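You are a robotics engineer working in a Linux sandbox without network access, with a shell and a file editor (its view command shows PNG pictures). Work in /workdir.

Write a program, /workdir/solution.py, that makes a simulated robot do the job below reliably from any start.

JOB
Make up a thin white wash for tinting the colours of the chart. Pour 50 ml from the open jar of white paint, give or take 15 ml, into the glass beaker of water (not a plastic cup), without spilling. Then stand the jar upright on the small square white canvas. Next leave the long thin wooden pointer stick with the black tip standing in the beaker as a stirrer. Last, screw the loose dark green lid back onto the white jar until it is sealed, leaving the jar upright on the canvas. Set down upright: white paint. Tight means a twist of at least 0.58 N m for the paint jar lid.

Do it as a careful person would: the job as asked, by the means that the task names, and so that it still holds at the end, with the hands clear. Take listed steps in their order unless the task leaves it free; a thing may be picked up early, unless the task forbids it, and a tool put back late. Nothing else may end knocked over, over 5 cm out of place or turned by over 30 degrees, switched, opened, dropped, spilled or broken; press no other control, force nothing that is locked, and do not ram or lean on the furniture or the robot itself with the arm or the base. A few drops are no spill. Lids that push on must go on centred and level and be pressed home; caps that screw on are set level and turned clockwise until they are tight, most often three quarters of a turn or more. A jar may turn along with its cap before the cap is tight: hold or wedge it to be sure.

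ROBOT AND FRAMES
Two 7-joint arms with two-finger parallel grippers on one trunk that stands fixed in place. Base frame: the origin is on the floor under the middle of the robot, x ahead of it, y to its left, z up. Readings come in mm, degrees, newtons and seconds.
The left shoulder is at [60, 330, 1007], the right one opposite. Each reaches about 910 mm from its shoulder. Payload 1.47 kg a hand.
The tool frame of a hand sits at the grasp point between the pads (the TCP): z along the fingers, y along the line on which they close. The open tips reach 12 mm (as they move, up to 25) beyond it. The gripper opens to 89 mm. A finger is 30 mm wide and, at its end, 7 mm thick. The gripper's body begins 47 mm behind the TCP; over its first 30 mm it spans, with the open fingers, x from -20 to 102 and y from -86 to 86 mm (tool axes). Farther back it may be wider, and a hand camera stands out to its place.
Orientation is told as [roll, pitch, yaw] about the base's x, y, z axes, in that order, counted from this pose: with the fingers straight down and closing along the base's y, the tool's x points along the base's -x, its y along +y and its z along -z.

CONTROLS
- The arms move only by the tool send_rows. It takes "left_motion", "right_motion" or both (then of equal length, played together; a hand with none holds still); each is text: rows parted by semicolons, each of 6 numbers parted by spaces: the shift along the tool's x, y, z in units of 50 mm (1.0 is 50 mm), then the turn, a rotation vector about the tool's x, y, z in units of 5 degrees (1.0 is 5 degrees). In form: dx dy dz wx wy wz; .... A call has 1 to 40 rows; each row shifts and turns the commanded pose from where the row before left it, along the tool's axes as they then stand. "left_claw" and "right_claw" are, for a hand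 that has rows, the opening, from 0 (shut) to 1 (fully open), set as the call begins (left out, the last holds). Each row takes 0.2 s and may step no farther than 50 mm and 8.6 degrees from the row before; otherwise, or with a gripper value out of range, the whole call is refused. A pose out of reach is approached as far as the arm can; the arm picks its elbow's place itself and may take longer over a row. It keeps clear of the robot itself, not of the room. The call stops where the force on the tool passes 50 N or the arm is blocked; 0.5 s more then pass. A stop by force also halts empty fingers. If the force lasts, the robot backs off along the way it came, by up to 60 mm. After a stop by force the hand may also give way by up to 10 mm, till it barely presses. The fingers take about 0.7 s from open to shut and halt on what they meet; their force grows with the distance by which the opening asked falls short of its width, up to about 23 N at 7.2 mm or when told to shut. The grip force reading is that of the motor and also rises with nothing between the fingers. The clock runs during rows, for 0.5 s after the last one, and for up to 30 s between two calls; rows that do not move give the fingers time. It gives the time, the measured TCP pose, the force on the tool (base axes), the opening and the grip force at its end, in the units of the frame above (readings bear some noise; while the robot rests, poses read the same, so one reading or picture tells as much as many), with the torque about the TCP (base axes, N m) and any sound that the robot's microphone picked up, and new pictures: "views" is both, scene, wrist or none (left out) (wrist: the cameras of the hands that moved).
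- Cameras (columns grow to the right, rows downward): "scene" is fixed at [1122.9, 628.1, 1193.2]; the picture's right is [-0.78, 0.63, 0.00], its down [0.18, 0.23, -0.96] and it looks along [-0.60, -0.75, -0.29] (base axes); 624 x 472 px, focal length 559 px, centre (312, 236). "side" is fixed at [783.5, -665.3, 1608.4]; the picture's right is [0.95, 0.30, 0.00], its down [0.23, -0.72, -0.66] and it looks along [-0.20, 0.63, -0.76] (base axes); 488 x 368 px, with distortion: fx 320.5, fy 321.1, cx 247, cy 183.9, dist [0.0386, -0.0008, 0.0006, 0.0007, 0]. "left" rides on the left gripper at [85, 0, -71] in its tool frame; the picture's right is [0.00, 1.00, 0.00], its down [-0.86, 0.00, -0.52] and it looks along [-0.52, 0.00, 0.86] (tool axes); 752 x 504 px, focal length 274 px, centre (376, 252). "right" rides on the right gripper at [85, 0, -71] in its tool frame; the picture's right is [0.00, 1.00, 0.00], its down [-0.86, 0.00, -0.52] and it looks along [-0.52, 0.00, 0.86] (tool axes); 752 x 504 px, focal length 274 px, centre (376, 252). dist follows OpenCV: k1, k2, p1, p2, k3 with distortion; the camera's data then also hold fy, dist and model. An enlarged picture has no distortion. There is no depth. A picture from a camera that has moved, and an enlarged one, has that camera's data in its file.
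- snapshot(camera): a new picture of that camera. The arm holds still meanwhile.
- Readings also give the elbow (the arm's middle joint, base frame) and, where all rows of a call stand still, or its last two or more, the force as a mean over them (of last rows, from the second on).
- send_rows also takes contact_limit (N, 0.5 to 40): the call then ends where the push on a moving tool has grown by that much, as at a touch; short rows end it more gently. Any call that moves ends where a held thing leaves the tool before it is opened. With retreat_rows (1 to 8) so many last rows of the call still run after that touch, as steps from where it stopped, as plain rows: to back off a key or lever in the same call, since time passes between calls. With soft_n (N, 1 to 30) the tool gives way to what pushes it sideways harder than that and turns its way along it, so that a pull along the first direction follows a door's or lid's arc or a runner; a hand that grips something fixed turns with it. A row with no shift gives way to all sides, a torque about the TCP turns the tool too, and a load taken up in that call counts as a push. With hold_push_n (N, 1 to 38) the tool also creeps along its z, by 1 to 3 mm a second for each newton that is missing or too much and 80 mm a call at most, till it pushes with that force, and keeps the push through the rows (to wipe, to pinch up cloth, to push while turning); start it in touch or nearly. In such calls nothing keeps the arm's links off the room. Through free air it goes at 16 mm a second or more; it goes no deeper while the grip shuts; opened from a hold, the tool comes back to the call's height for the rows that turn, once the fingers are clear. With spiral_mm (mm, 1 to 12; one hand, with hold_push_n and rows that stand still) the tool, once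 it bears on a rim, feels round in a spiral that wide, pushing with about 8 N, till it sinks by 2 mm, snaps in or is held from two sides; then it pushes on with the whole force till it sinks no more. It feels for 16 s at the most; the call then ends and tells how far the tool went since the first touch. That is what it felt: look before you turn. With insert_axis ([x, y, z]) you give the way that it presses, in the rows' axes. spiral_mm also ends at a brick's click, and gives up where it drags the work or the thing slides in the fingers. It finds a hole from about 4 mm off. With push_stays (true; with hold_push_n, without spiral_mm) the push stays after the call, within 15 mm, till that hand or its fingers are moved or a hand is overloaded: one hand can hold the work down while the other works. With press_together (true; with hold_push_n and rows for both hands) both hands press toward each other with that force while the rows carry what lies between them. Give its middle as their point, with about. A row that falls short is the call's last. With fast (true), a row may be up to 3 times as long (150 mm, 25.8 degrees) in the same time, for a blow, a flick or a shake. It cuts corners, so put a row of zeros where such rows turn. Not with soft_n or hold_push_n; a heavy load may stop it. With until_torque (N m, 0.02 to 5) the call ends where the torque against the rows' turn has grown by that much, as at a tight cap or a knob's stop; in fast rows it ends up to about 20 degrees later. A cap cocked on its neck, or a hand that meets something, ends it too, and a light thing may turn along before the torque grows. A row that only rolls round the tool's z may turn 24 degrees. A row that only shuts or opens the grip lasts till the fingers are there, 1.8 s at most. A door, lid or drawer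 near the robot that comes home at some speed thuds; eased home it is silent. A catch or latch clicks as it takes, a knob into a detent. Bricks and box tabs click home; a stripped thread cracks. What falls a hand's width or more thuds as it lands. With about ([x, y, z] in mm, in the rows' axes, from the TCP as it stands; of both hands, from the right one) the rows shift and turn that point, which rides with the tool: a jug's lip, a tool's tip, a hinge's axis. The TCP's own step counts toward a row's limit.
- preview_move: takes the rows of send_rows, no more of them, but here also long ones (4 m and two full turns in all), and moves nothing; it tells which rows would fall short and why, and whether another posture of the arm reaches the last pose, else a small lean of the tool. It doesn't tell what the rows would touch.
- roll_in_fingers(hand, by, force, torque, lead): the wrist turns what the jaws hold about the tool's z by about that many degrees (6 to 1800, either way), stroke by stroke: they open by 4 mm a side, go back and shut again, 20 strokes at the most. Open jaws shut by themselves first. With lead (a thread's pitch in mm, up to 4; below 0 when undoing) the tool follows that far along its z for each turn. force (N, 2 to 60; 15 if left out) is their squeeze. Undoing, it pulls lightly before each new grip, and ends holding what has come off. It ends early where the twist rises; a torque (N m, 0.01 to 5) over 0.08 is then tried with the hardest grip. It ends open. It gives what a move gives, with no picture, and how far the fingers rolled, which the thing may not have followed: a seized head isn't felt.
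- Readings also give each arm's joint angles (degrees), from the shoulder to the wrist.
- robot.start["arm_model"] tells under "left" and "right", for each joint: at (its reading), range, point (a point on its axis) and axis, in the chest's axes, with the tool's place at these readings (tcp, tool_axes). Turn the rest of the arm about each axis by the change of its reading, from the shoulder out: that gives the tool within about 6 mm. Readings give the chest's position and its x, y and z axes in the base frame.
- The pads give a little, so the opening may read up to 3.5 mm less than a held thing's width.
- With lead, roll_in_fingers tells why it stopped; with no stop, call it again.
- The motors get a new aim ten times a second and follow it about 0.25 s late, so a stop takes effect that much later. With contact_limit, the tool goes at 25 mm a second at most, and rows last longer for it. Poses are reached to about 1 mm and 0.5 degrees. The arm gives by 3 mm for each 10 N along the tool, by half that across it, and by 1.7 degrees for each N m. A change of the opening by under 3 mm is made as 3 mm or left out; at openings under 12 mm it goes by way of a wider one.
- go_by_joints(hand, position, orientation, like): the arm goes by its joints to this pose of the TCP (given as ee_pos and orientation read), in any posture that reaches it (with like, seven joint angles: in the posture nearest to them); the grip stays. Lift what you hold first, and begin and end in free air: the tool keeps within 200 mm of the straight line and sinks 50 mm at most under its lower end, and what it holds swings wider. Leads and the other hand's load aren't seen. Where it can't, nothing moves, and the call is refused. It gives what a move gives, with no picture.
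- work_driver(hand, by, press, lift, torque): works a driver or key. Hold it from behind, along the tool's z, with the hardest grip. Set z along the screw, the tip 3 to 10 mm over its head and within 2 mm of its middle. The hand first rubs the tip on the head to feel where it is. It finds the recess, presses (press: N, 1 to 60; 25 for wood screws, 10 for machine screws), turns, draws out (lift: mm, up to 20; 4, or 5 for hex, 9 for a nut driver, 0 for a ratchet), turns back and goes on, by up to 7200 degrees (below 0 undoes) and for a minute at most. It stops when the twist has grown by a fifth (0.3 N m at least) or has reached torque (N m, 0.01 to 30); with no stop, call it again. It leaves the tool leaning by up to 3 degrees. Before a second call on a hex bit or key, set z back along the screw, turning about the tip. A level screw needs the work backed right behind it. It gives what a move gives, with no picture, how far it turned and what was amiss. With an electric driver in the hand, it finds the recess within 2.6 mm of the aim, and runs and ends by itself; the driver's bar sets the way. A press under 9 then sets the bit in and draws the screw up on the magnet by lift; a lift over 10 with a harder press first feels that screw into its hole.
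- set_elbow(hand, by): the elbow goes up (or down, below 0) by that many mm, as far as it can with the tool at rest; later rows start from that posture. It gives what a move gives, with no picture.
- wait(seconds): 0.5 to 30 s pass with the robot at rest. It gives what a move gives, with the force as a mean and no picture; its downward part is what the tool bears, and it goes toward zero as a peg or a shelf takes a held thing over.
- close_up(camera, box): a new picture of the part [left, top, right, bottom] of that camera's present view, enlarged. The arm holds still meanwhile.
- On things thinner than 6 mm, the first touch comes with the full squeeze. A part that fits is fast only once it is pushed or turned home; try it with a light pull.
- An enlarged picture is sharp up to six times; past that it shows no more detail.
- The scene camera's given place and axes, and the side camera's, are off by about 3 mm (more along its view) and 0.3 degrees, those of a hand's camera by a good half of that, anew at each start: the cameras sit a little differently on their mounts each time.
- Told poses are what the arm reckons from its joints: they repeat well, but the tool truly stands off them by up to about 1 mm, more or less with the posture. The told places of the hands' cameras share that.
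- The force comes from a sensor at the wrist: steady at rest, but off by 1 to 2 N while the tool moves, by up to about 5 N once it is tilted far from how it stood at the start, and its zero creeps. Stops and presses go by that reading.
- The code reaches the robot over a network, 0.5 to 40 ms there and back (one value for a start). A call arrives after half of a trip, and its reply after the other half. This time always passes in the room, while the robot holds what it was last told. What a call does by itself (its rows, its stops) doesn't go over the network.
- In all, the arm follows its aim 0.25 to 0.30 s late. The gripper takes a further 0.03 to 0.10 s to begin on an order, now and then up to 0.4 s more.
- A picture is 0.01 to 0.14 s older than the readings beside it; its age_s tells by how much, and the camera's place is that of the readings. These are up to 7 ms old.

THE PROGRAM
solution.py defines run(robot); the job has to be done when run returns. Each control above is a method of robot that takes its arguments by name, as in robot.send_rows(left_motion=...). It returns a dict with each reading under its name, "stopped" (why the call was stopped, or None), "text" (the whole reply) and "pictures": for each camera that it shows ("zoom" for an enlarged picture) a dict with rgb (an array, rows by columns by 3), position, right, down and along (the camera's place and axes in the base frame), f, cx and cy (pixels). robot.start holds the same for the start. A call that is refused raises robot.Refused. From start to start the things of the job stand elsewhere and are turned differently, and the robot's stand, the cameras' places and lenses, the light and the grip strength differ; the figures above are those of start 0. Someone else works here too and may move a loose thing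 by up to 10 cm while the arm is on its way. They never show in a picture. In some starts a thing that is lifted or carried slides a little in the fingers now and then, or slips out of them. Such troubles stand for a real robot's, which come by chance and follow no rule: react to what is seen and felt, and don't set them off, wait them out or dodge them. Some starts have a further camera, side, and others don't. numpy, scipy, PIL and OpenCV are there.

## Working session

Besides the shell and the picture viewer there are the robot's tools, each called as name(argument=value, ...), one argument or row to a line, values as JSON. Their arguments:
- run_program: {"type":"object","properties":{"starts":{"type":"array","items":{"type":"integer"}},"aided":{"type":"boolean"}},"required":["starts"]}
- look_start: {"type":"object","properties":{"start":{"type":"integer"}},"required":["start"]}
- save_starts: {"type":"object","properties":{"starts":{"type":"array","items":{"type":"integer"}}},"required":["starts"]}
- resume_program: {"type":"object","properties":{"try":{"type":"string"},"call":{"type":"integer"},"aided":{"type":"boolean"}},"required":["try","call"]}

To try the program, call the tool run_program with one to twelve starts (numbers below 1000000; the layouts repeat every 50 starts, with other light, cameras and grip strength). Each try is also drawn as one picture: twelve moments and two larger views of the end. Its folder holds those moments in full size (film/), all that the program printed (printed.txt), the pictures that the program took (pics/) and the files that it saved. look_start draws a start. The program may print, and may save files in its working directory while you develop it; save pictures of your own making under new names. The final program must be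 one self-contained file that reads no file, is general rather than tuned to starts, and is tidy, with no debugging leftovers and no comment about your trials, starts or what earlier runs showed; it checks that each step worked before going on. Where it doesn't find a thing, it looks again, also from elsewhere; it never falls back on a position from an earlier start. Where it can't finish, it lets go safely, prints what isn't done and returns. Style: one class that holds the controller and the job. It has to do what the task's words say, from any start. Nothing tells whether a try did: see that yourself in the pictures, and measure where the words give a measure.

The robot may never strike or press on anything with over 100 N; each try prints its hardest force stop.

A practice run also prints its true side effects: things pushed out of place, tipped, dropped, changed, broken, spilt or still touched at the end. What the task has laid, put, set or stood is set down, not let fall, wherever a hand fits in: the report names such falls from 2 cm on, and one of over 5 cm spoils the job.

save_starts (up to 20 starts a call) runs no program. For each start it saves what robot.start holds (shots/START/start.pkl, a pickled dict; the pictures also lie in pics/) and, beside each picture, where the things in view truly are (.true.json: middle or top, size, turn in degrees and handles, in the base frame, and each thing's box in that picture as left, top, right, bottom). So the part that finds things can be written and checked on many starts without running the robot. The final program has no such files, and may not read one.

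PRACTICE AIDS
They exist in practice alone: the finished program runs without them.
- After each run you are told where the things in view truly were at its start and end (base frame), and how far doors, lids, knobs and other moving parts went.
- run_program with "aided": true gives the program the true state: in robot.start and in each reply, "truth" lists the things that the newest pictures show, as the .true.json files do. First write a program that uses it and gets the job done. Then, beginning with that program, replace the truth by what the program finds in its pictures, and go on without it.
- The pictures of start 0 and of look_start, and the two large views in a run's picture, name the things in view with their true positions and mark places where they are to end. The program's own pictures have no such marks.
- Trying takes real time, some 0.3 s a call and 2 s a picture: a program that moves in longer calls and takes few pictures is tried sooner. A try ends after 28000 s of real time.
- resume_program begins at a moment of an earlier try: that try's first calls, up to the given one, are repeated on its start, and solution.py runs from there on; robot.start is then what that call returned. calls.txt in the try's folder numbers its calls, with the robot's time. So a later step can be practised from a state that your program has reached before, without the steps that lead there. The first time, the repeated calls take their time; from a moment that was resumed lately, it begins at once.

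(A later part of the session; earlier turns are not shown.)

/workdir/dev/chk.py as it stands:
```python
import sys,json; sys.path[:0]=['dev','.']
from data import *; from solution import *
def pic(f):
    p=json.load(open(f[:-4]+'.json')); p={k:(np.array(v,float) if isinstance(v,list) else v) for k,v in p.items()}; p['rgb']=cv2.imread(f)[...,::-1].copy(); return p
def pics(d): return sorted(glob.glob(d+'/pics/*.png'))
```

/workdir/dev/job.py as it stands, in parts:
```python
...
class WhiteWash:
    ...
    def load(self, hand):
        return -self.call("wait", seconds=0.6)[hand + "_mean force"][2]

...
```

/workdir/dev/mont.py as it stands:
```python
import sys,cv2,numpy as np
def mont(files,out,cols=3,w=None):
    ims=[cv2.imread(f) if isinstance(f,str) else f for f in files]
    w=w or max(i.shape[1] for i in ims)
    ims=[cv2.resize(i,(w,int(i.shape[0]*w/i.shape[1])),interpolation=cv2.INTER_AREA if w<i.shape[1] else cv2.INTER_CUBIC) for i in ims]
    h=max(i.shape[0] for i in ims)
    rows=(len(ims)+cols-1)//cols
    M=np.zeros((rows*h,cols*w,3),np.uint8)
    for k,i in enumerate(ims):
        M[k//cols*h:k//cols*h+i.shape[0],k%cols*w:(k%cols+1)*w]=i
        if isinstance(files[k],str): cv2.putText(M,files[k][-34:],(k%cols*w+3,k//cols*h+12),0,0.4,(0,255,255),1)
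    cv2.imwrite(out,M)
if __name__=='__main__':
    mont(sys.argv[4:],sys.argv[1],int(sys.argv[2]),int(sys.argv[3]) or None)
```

```bash
cd /workdir; python3 dev/lv2.py 036; grep -n -i "refus" runs/036_start274/calls.txt; sed -n 70,125p runs/036_start274/calls.txt | tr '\n' ';'; awk 'length>112' solution.py
```

```text
246 water 41.0 [2, 2, 2, 2, 2, 5, 9, 19, 31, 42, 48, 51]
262 water 38.5 [-1, -1, -1, -1, 12, 14, 26, 35, 47, 48]
265 water 40.5 [2, 3, 2, 2, 8, 10, 18, 30, 42, 51, 50]
268 water 39.5 [-1, -1, -2, -1, 8, 11, 19, 33, 42, 51, 52]
269 water 40.0 [1, 1, 1, 1, 1, 1, 7, 11, 21, 35, 47, 51]
270 water 41.0 [1, 1, 1, 1, 7, 8, 14, 29, 40, 49, 49]
271 water 40.0 [0, -1, -1, 0, 7, 14, 21, 34, 44, 50]
272 water 39.75 [1, 1, 1, 2, 1, 1, 10, 16, 25, 41, 50, 54]
273 water 40.75 [1, 1, 1, 1, 7, 14, 26, 40, 48, 51]
274 water 39.75 [0, 0, -1, -1, 8, 12, 21, 35, 44, 52]
296 water 40.75 [1, 1, 1, 1, 1, 6, 6, 14, 24, 37, 48, 53]
318 water 38.5 [0, 0, 0, 11, 14, 31, 43, 50]
70 72.1 s go_by_joints;71 72.1 s close_up;72 74.0 s send_rows;73 76.1 s send_rows;74 78.5 s send_rows;75 79.3 s send_rows;76 80.1 s send_rows;77 81.2 s send_rows;78 82.7 s send_rows;79 84.3 s send_rows;80 86.1 s go_by_joints;81 86.1 s close_up;82 86.3 s close_up;83 88.2 s send_rows;84 92.3 s send_rows;85 93.0 s send_rows;86 101.5 s send_rows;87 104.6 s send_rows;88 104.6 s snapshot;89 105.7 s send_rows;90 107.3 s send_rows;91 109.0 s send_rows;92 109.7 s send_rows;93 110.5 s send_rows;94 113.3 s go_by_joints;95 114.0 s send_rows;96 114.0 s close_up;97 114.3 s close_up;98 114.4 s close_up;99 115.2 s close_up;100 117.9 s go_by_joints;101 117.9 s close_up;102 119.8 s send_rows;103 119.8 s close_up;104 121.0 s send_rows;105 122.7 s send_rows;106 122.7 s snapshot;107 124.0 s wait;108 125.7 s send_rows;109 128.2 s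 send_rows;110 129.3 s wait;111 129.3 s snapshot;112 132.7 s send_rows;113 135.7 s go_by_joints;114 135.7 s snapshot;115 135.9 s close_up;116 138.0 s send_rows;117 138.0 s close_up;118 140.9 s send_rows;119 141.9 s send_rows;120 143.2 s send_rows;121 144.9 s send_rows;122 147.5 s go_by_joints;123 150.4 s go_by_joints;124 150.4 s close_up;125 150.9 s close_up;        black = np.clip((wood - shade[0]) / 0.7, 0, 1) + np.clip((np.minimum(*shade[1:]) - shade[0]) / 0.5, 0, 1)
```

View /workdir/v/a.png

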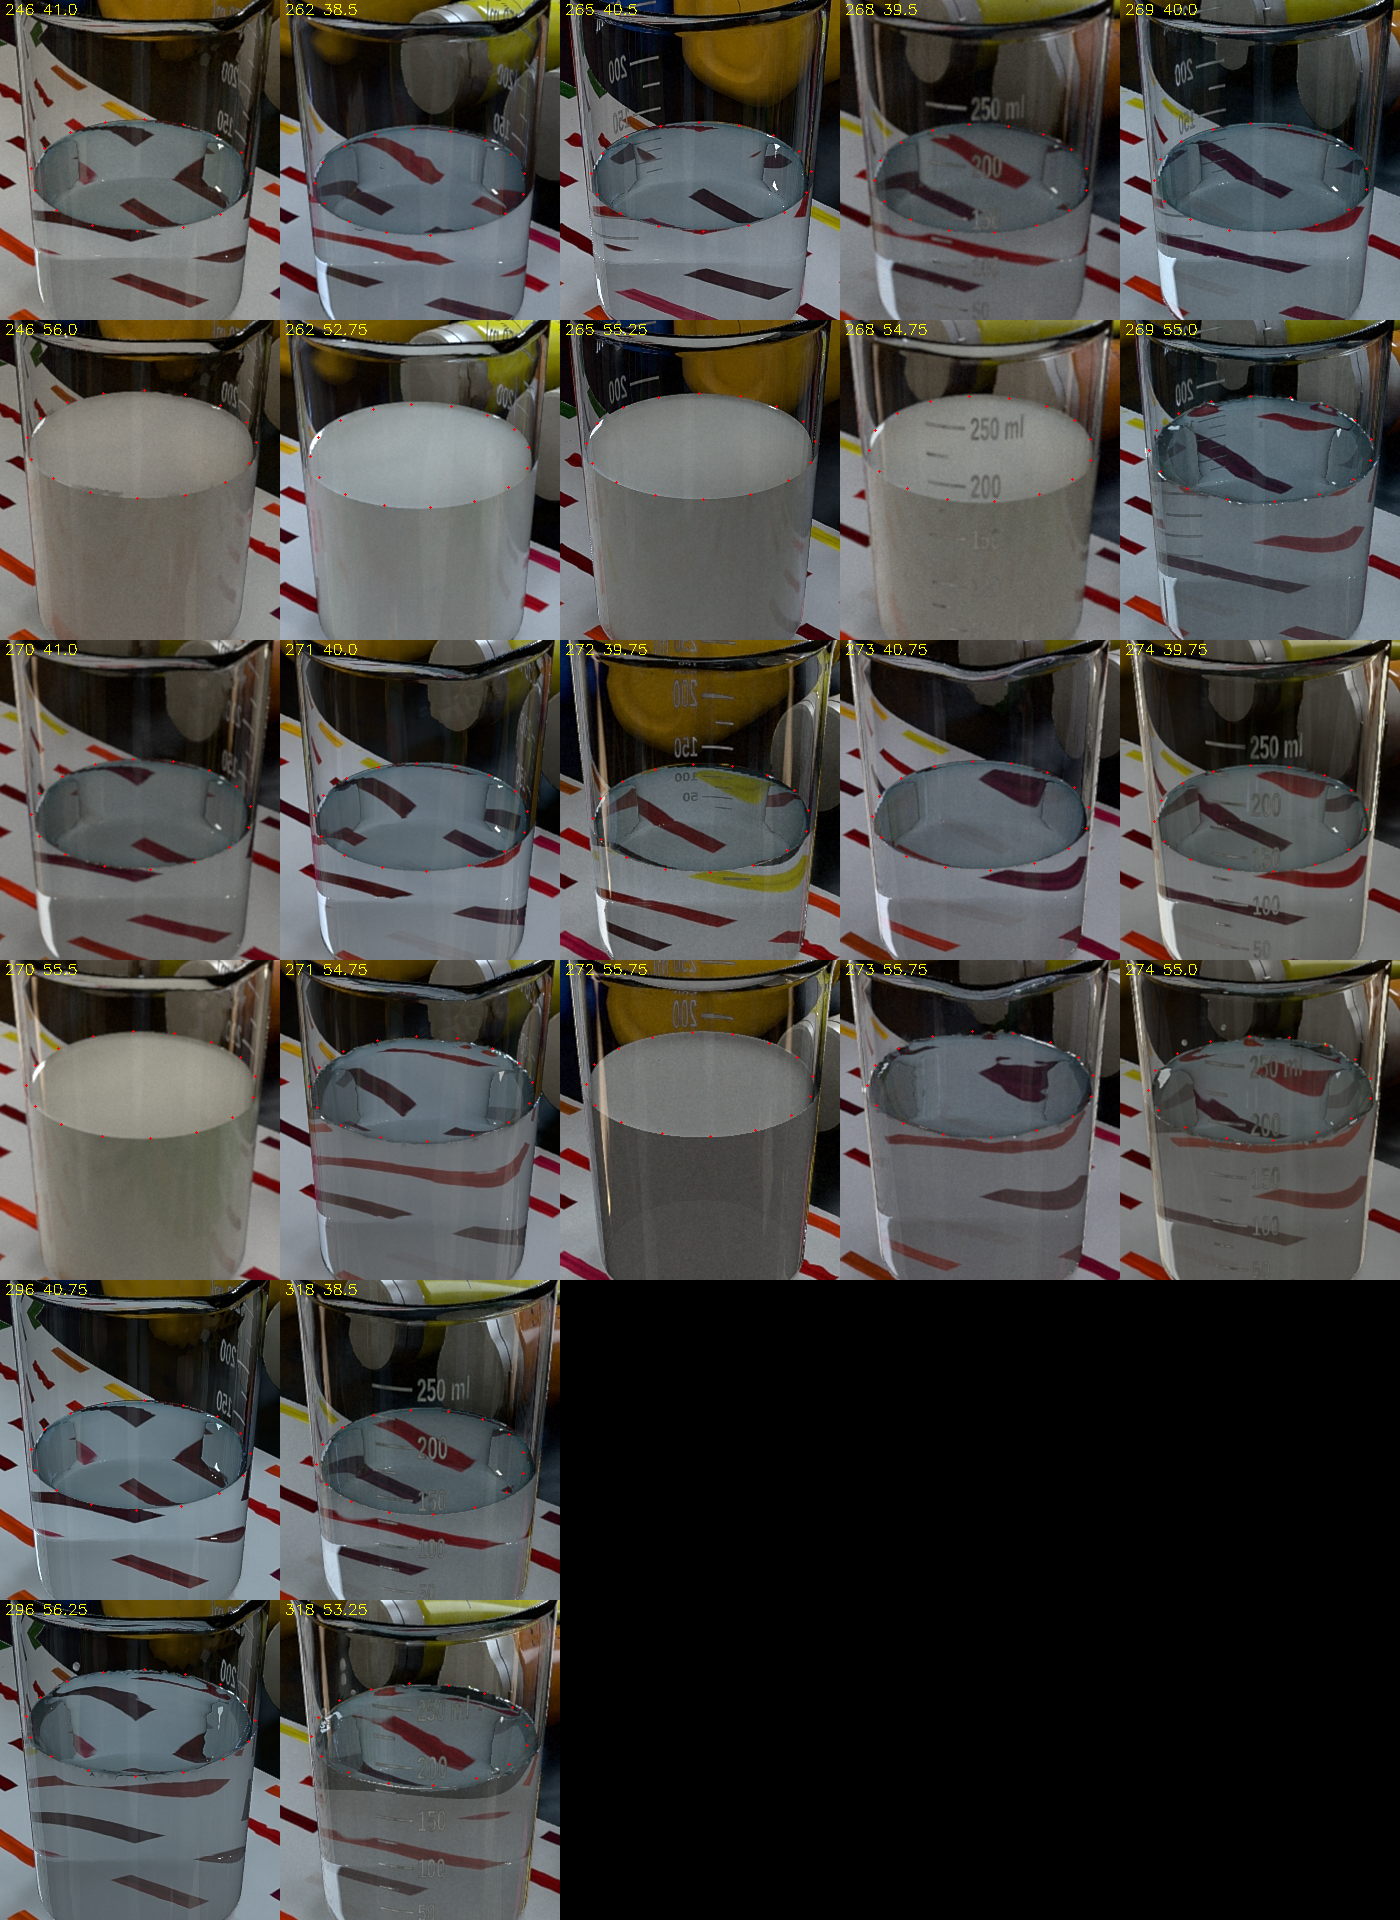

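View /workdir/runs/036_start273/film.png

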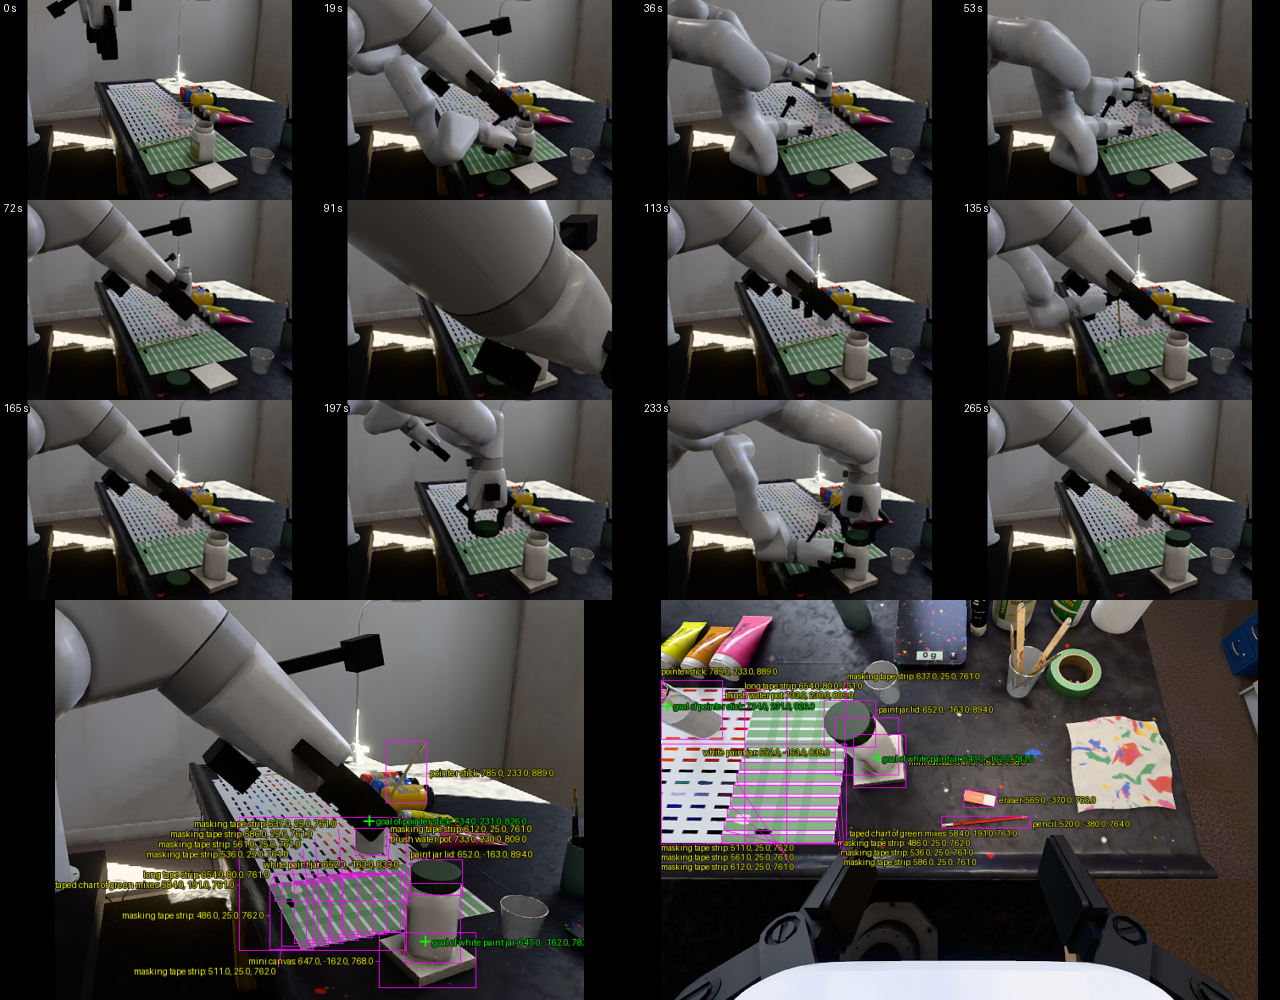

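View /workdir/runs/036_start274/film.png

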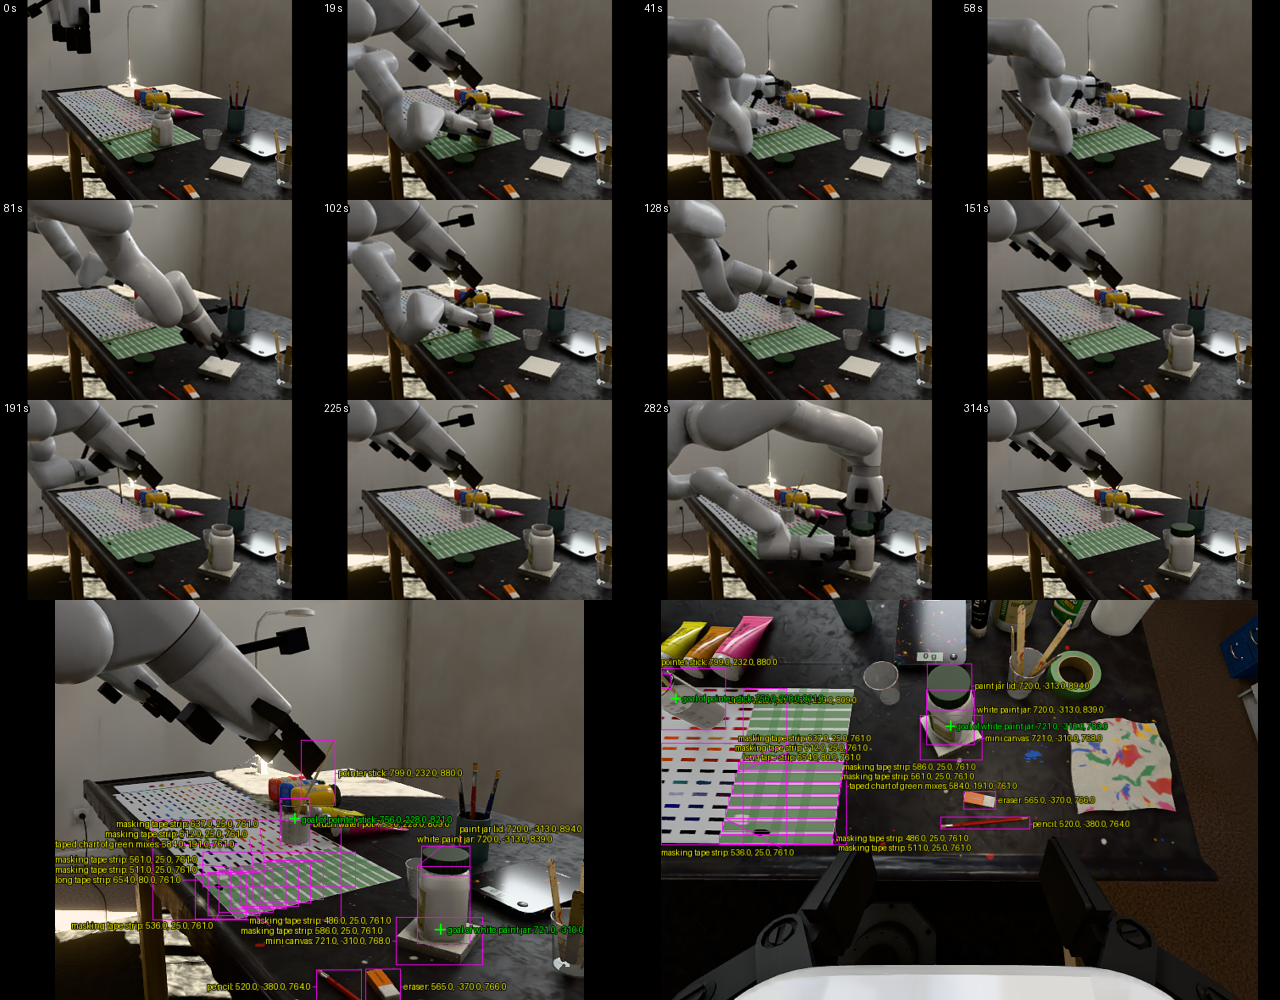

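```bash
cd /workdir; grep -c "no way" runs/*/printed.txt | grep -v ":0"; ls runs/036_start273/film; python3 - <<'E'
import glob,json,os
fs=sorted(glob.glob('runs/036_start273/pics/*.png'))
for f in fs[36:]:
    j=json.load(open(f[:-4]+'.json')); print(os.path.basename(f),[round(x) for x in j['position']],end='; ')
E
```

```text
runs/015_start36/printed.txt:5
runs/015_start38/printed.txt:5
runs/018_start45/printed.txt:6
runs/025_start106/printed.txt:1
runs/036_start274/printed.txt:2
00_0s.png
01_19s.png
02_36s.png
03_53s.png
04_72s.png
05_91s.png
06_113s.png
07_135s.png
08_165s.png
09_197s.png
10_233s.png
11_265s.png
074_zoom.png [528, 60, 939]; 080_zoom.png [460, -329, 1189]; 081_zoom.png [461, -328, 1190]; 085_left.png [613, -140, 1058]; 086_zoom.png [454, -517, 1190]; 088_zoom.png [454, -517, 1190]; 097_zoom.png [460, -329, 1189]; 098_zoom.png [480, 251, 1190]; 099_zoom.png [480, 250, 1190]; 102_zoom.png [520, 250, 1189]; 106_zoom.png [626, -110, 1190]; 108_zoom.png [479, 250, 1191]; 109_zoom.png [479, 250, 1191]; 112_left.png [487, 76, 971]; 114_left.png [489, 79, 931]; 126_zoom.png [460, 59, 1037]; 141_zoom.png [520, 250, 1189]; 143_zoom.png [461, -328, 1190]; 144_zoom.png [461, -328, 1190]; 145_zoom.png [461, -328, 1190]; 146_zoom.png [461, -328, 1190]; 147_zoom.png [461, -328, 1190]; 150_zoom.png [458, -139, 1021]; 151_zoom.png [458, -139, 1021]; 167_right.png [652, -135, 1020]; 178_right.png [717, -107, 1020]; 209_zoom.png [461, -328, 1189]; 210_zoom.png [461, -328, 1189]; 211_zoom.png [461, -328, 1189]; 212_zoom.png [461, -328, 1189]; 
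```

```bash
cd /workdir; d=runs/036_start273; python3 dev/mont.py v/b.png 3 600 $d/pics/108_zoom.png $d/pics/114_left.png $d/pics/126_zoom.png $d/pics/141_zoom.png $d/pics/145_zoom.png $d/film/11_265s.png; cat runs/025_start106/printed.txt | head -20
```

```text
add_stirrer: test drop 4 0.75
([734.0, 150.0, 765.0], 175.0, 0) ([793.0, 263.0, 809.0], -5.0, 0)
add_stirrer: it found no way there; nothing moved
([734.0, 150.0, 765.0], 175.0, 0) ([793.0, 263.0, 809.0], -5.0, 0)
add_stirrer: stopped in row 7 (left hand): the held thing left the tool; the commanded pose is now the measured one
([729.0, 146.0, 765.0], 177.0, 1) ([793.0, 263.0, 809.0], -5.0, 0)
add_stirrer: test drop 6 1.0
([623.0, 322.0, 765.0], -31.0, 135) ([793.0, 263.0, 809.0], -5.0, 0)
True
```

View /workdir/v/b.png

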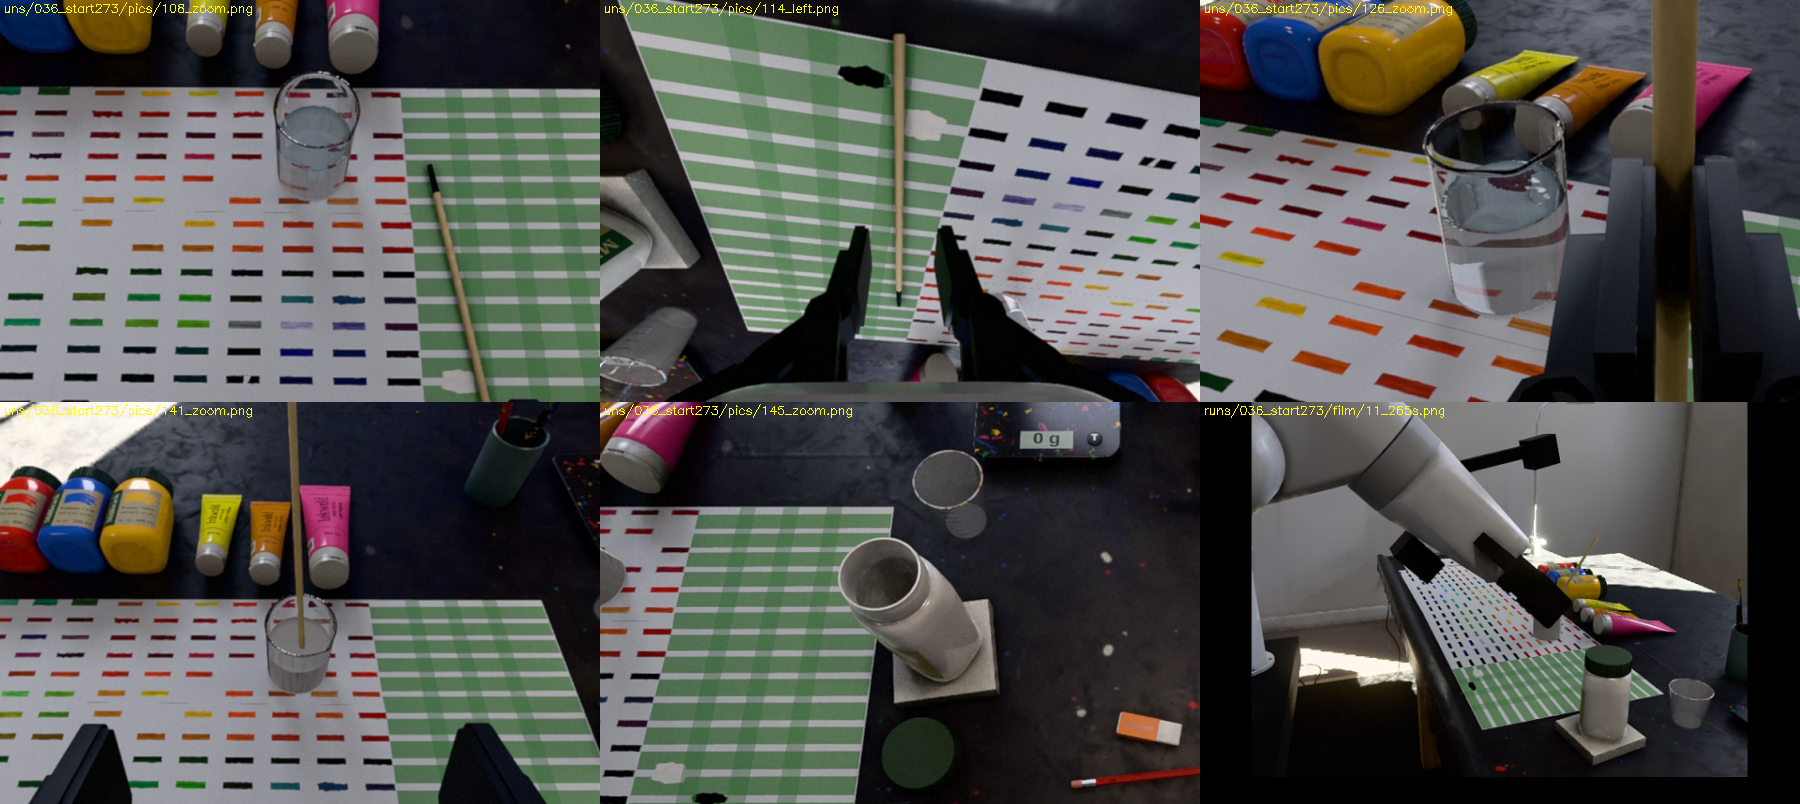

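```bash
cd /workdir; cmp solution.py dev/final_v8.py && cmp solution.py runs/036_start274/solution.py && echo "file is the one that was run"; grep -n -E "print\(|open\(|imwrite|truth|pickle|^import|^from|^class|TODO" solution.py; sed -n 1,40p solution.py; python3 -m pyflakes solution.py 2>&1 | head; python3 - <<'E'
import cv2,numpy as np
ims=[cv2.imread(f'runs/036_start{s}/film.png')[:600] for s in (271,272,296)]
cv2.imwrite('v/b.png',np.vstack(ims))
E
python3 dev/mont.py v/c.png 2 700 runs/036_start273/pics/000_left.png runs/036_start273/film/00_0s.png
```

```text
file is the one that was run
6:from functools import partial
7:from itertools import product
9:import cv2
10:import numpy as np
11:from scipy import interpolate, ndimage
12:from scipy.spatial.transform import Rotation
494:class WhiteWash:
1194:            print(f"{action.__name__}: {trouble}")
1220:                print("Not done:", "; ".join(list(steps)[done:]))
1223:            print(f"Not done as asked: about {self.poured:.0f} ml of paint went into the beaker.")
1225:            print(f"Done: about {self.poured:.0f} ml poured, the stirrer stands, and the lid took "
"""Makes a thin white wash: pours the paint, stands the jar on the canvas,
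puts the stirrer in the beaker and screws the lid on.

Lengths are in mm, angles in degrees, places in the robot's base frame.
"""
from functools import partial
from itertools import product

import cv2
import numpy as np
from scipy import interpolate, ndimage
from scipy.spatial.transform import Rotation

X, Y, Z = UPRIGHT = np.eye(3)
FINGERS_DOWN = np.diag([-1.0, 1.0, -1.0])

TABLE = 760.5
JAR_HEIGHT, NECK_RADIUS, BORE_RADIUS = 126.5, 30.2, 28.5
JAR_PROFILE = (1.5, 33.2), (8.3, 37.2), (84.5, 37.2), (95, 36.1)  # height, half width
BEAKER_HEIGHT, RIM_RADIUS, WATER_RADIUS = 94.0, 34.5, 32.85
ML_PER_MM = np.pi * WATER_RADIUS ** 2 / 1000
CANVAS_TOP, CANVAS_SIDE = TABLE + 15.5, 100.0
LID_HEIGHT, LID_RADIUS, LID_BORE_RADIUS = 21.0, 34.35, 31.5
STICK_LENGTH, STICK_RADIUS, TIP_LENGTH = 268.0, 3.5, 30.0


# ---------------------------------------------------------------- geometry

def turn(axis, angle):
    return Rotation.from_rotvec(np.radians(angle) * np.asarray(axis)).as_matrix()


def leaning(angles):
    """The axes of an upright thing tipped by two angles about x and y, or by each such pair."""
    return Rotation.from_euler("xy", angles, degrees=True).as_matrix()


def toward(heading):
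    return turn(Z, heading) @ X

python3.13: No module named pyflakes
```

View /workdir/v/b.png

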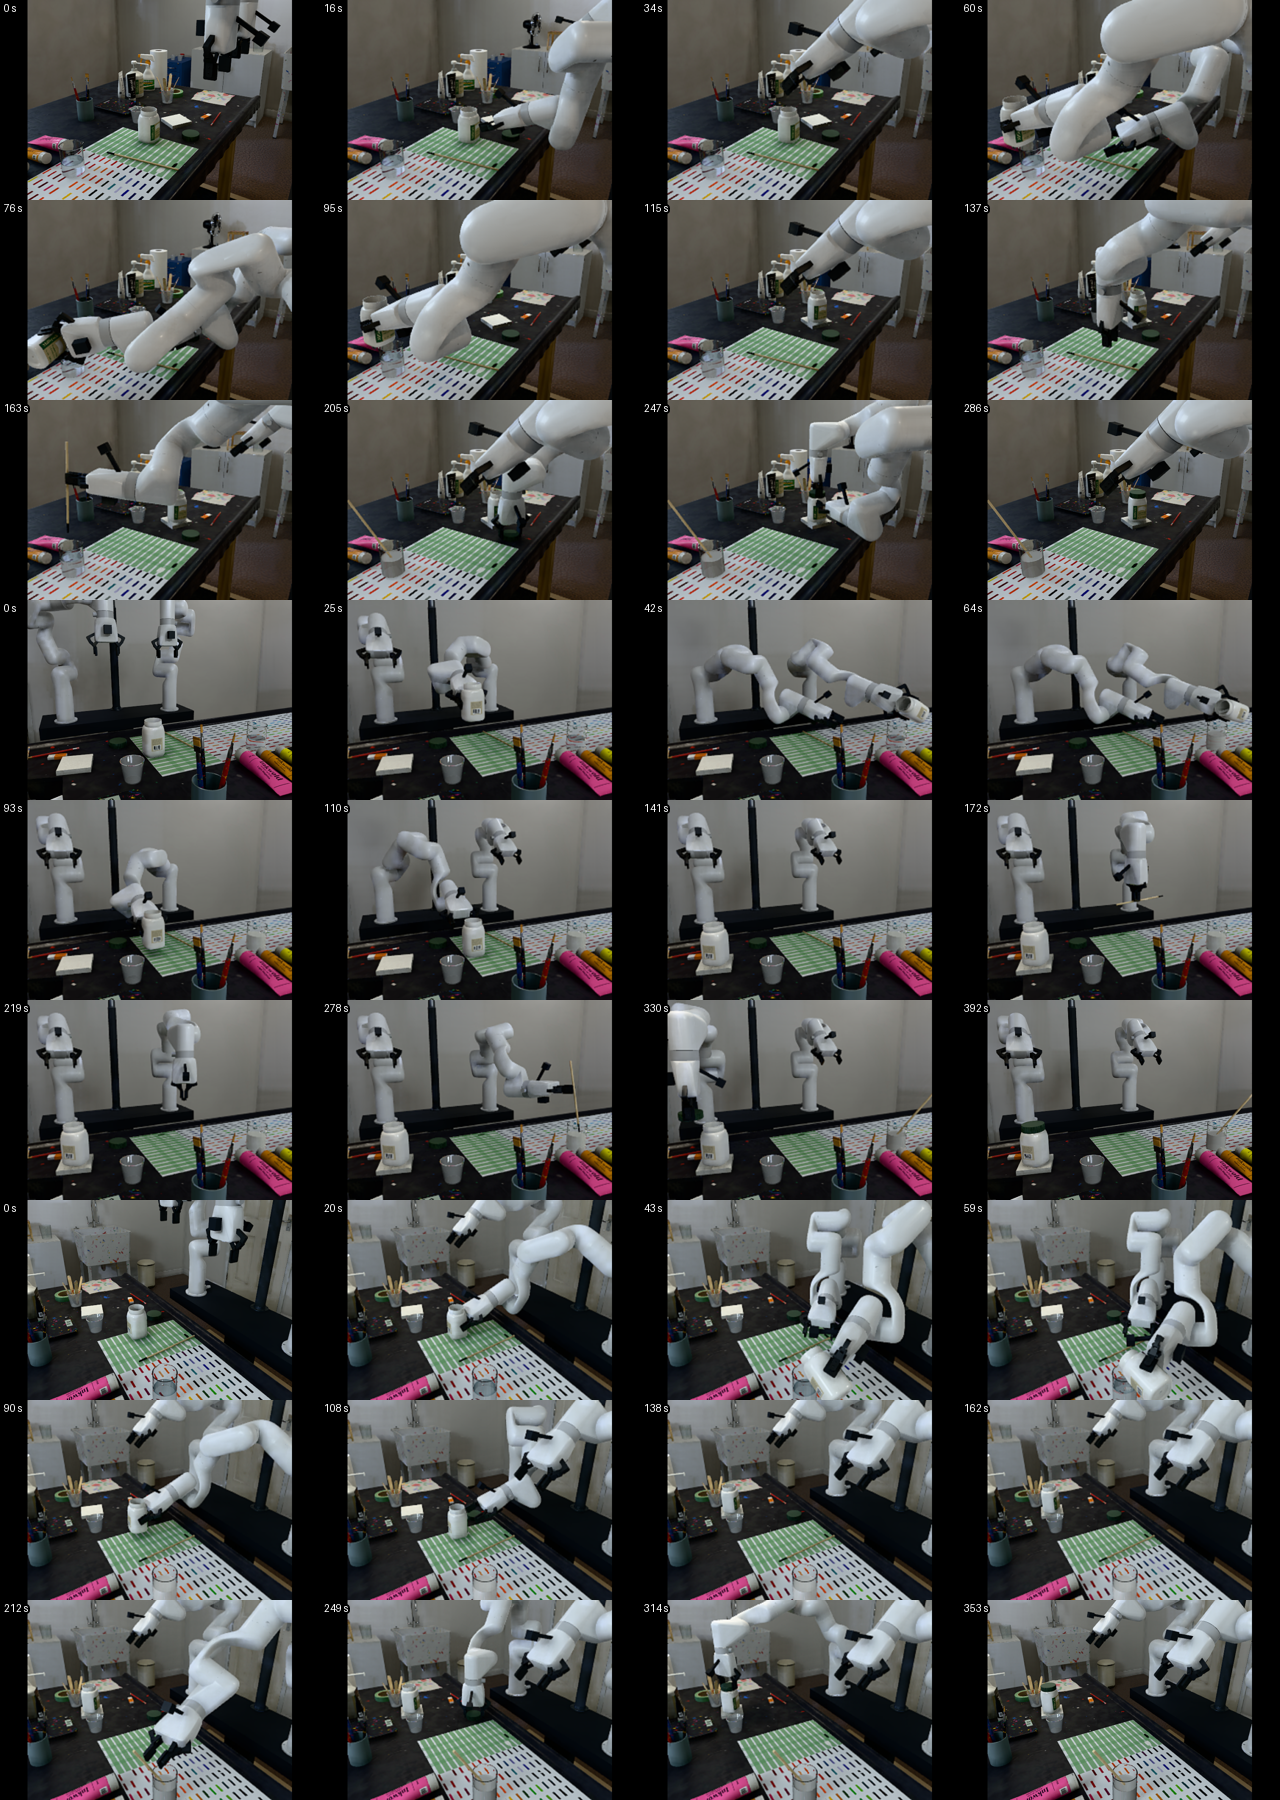

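View /workdir/v/c.png

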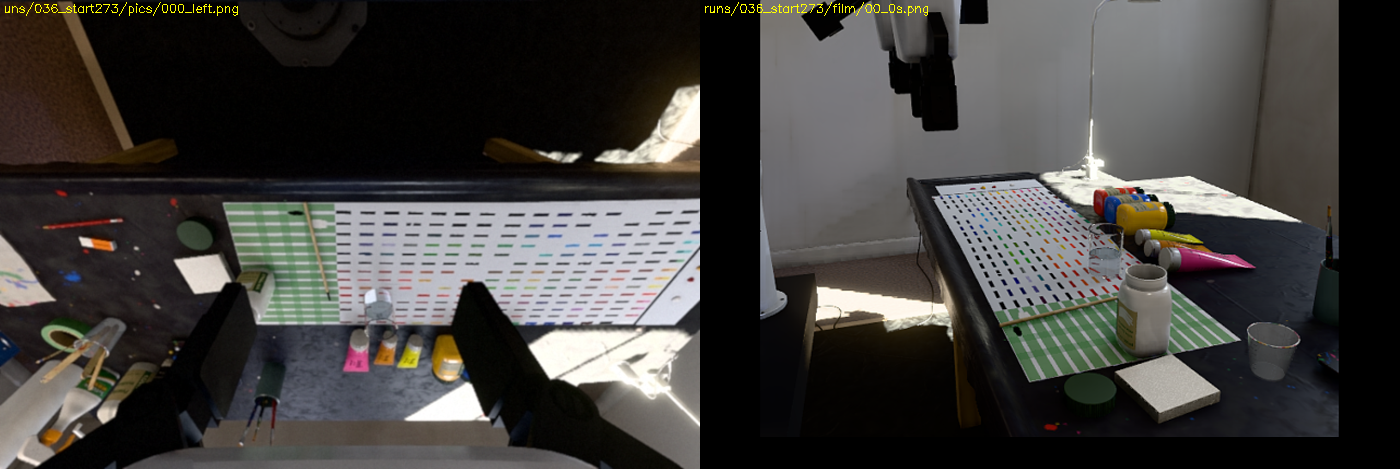

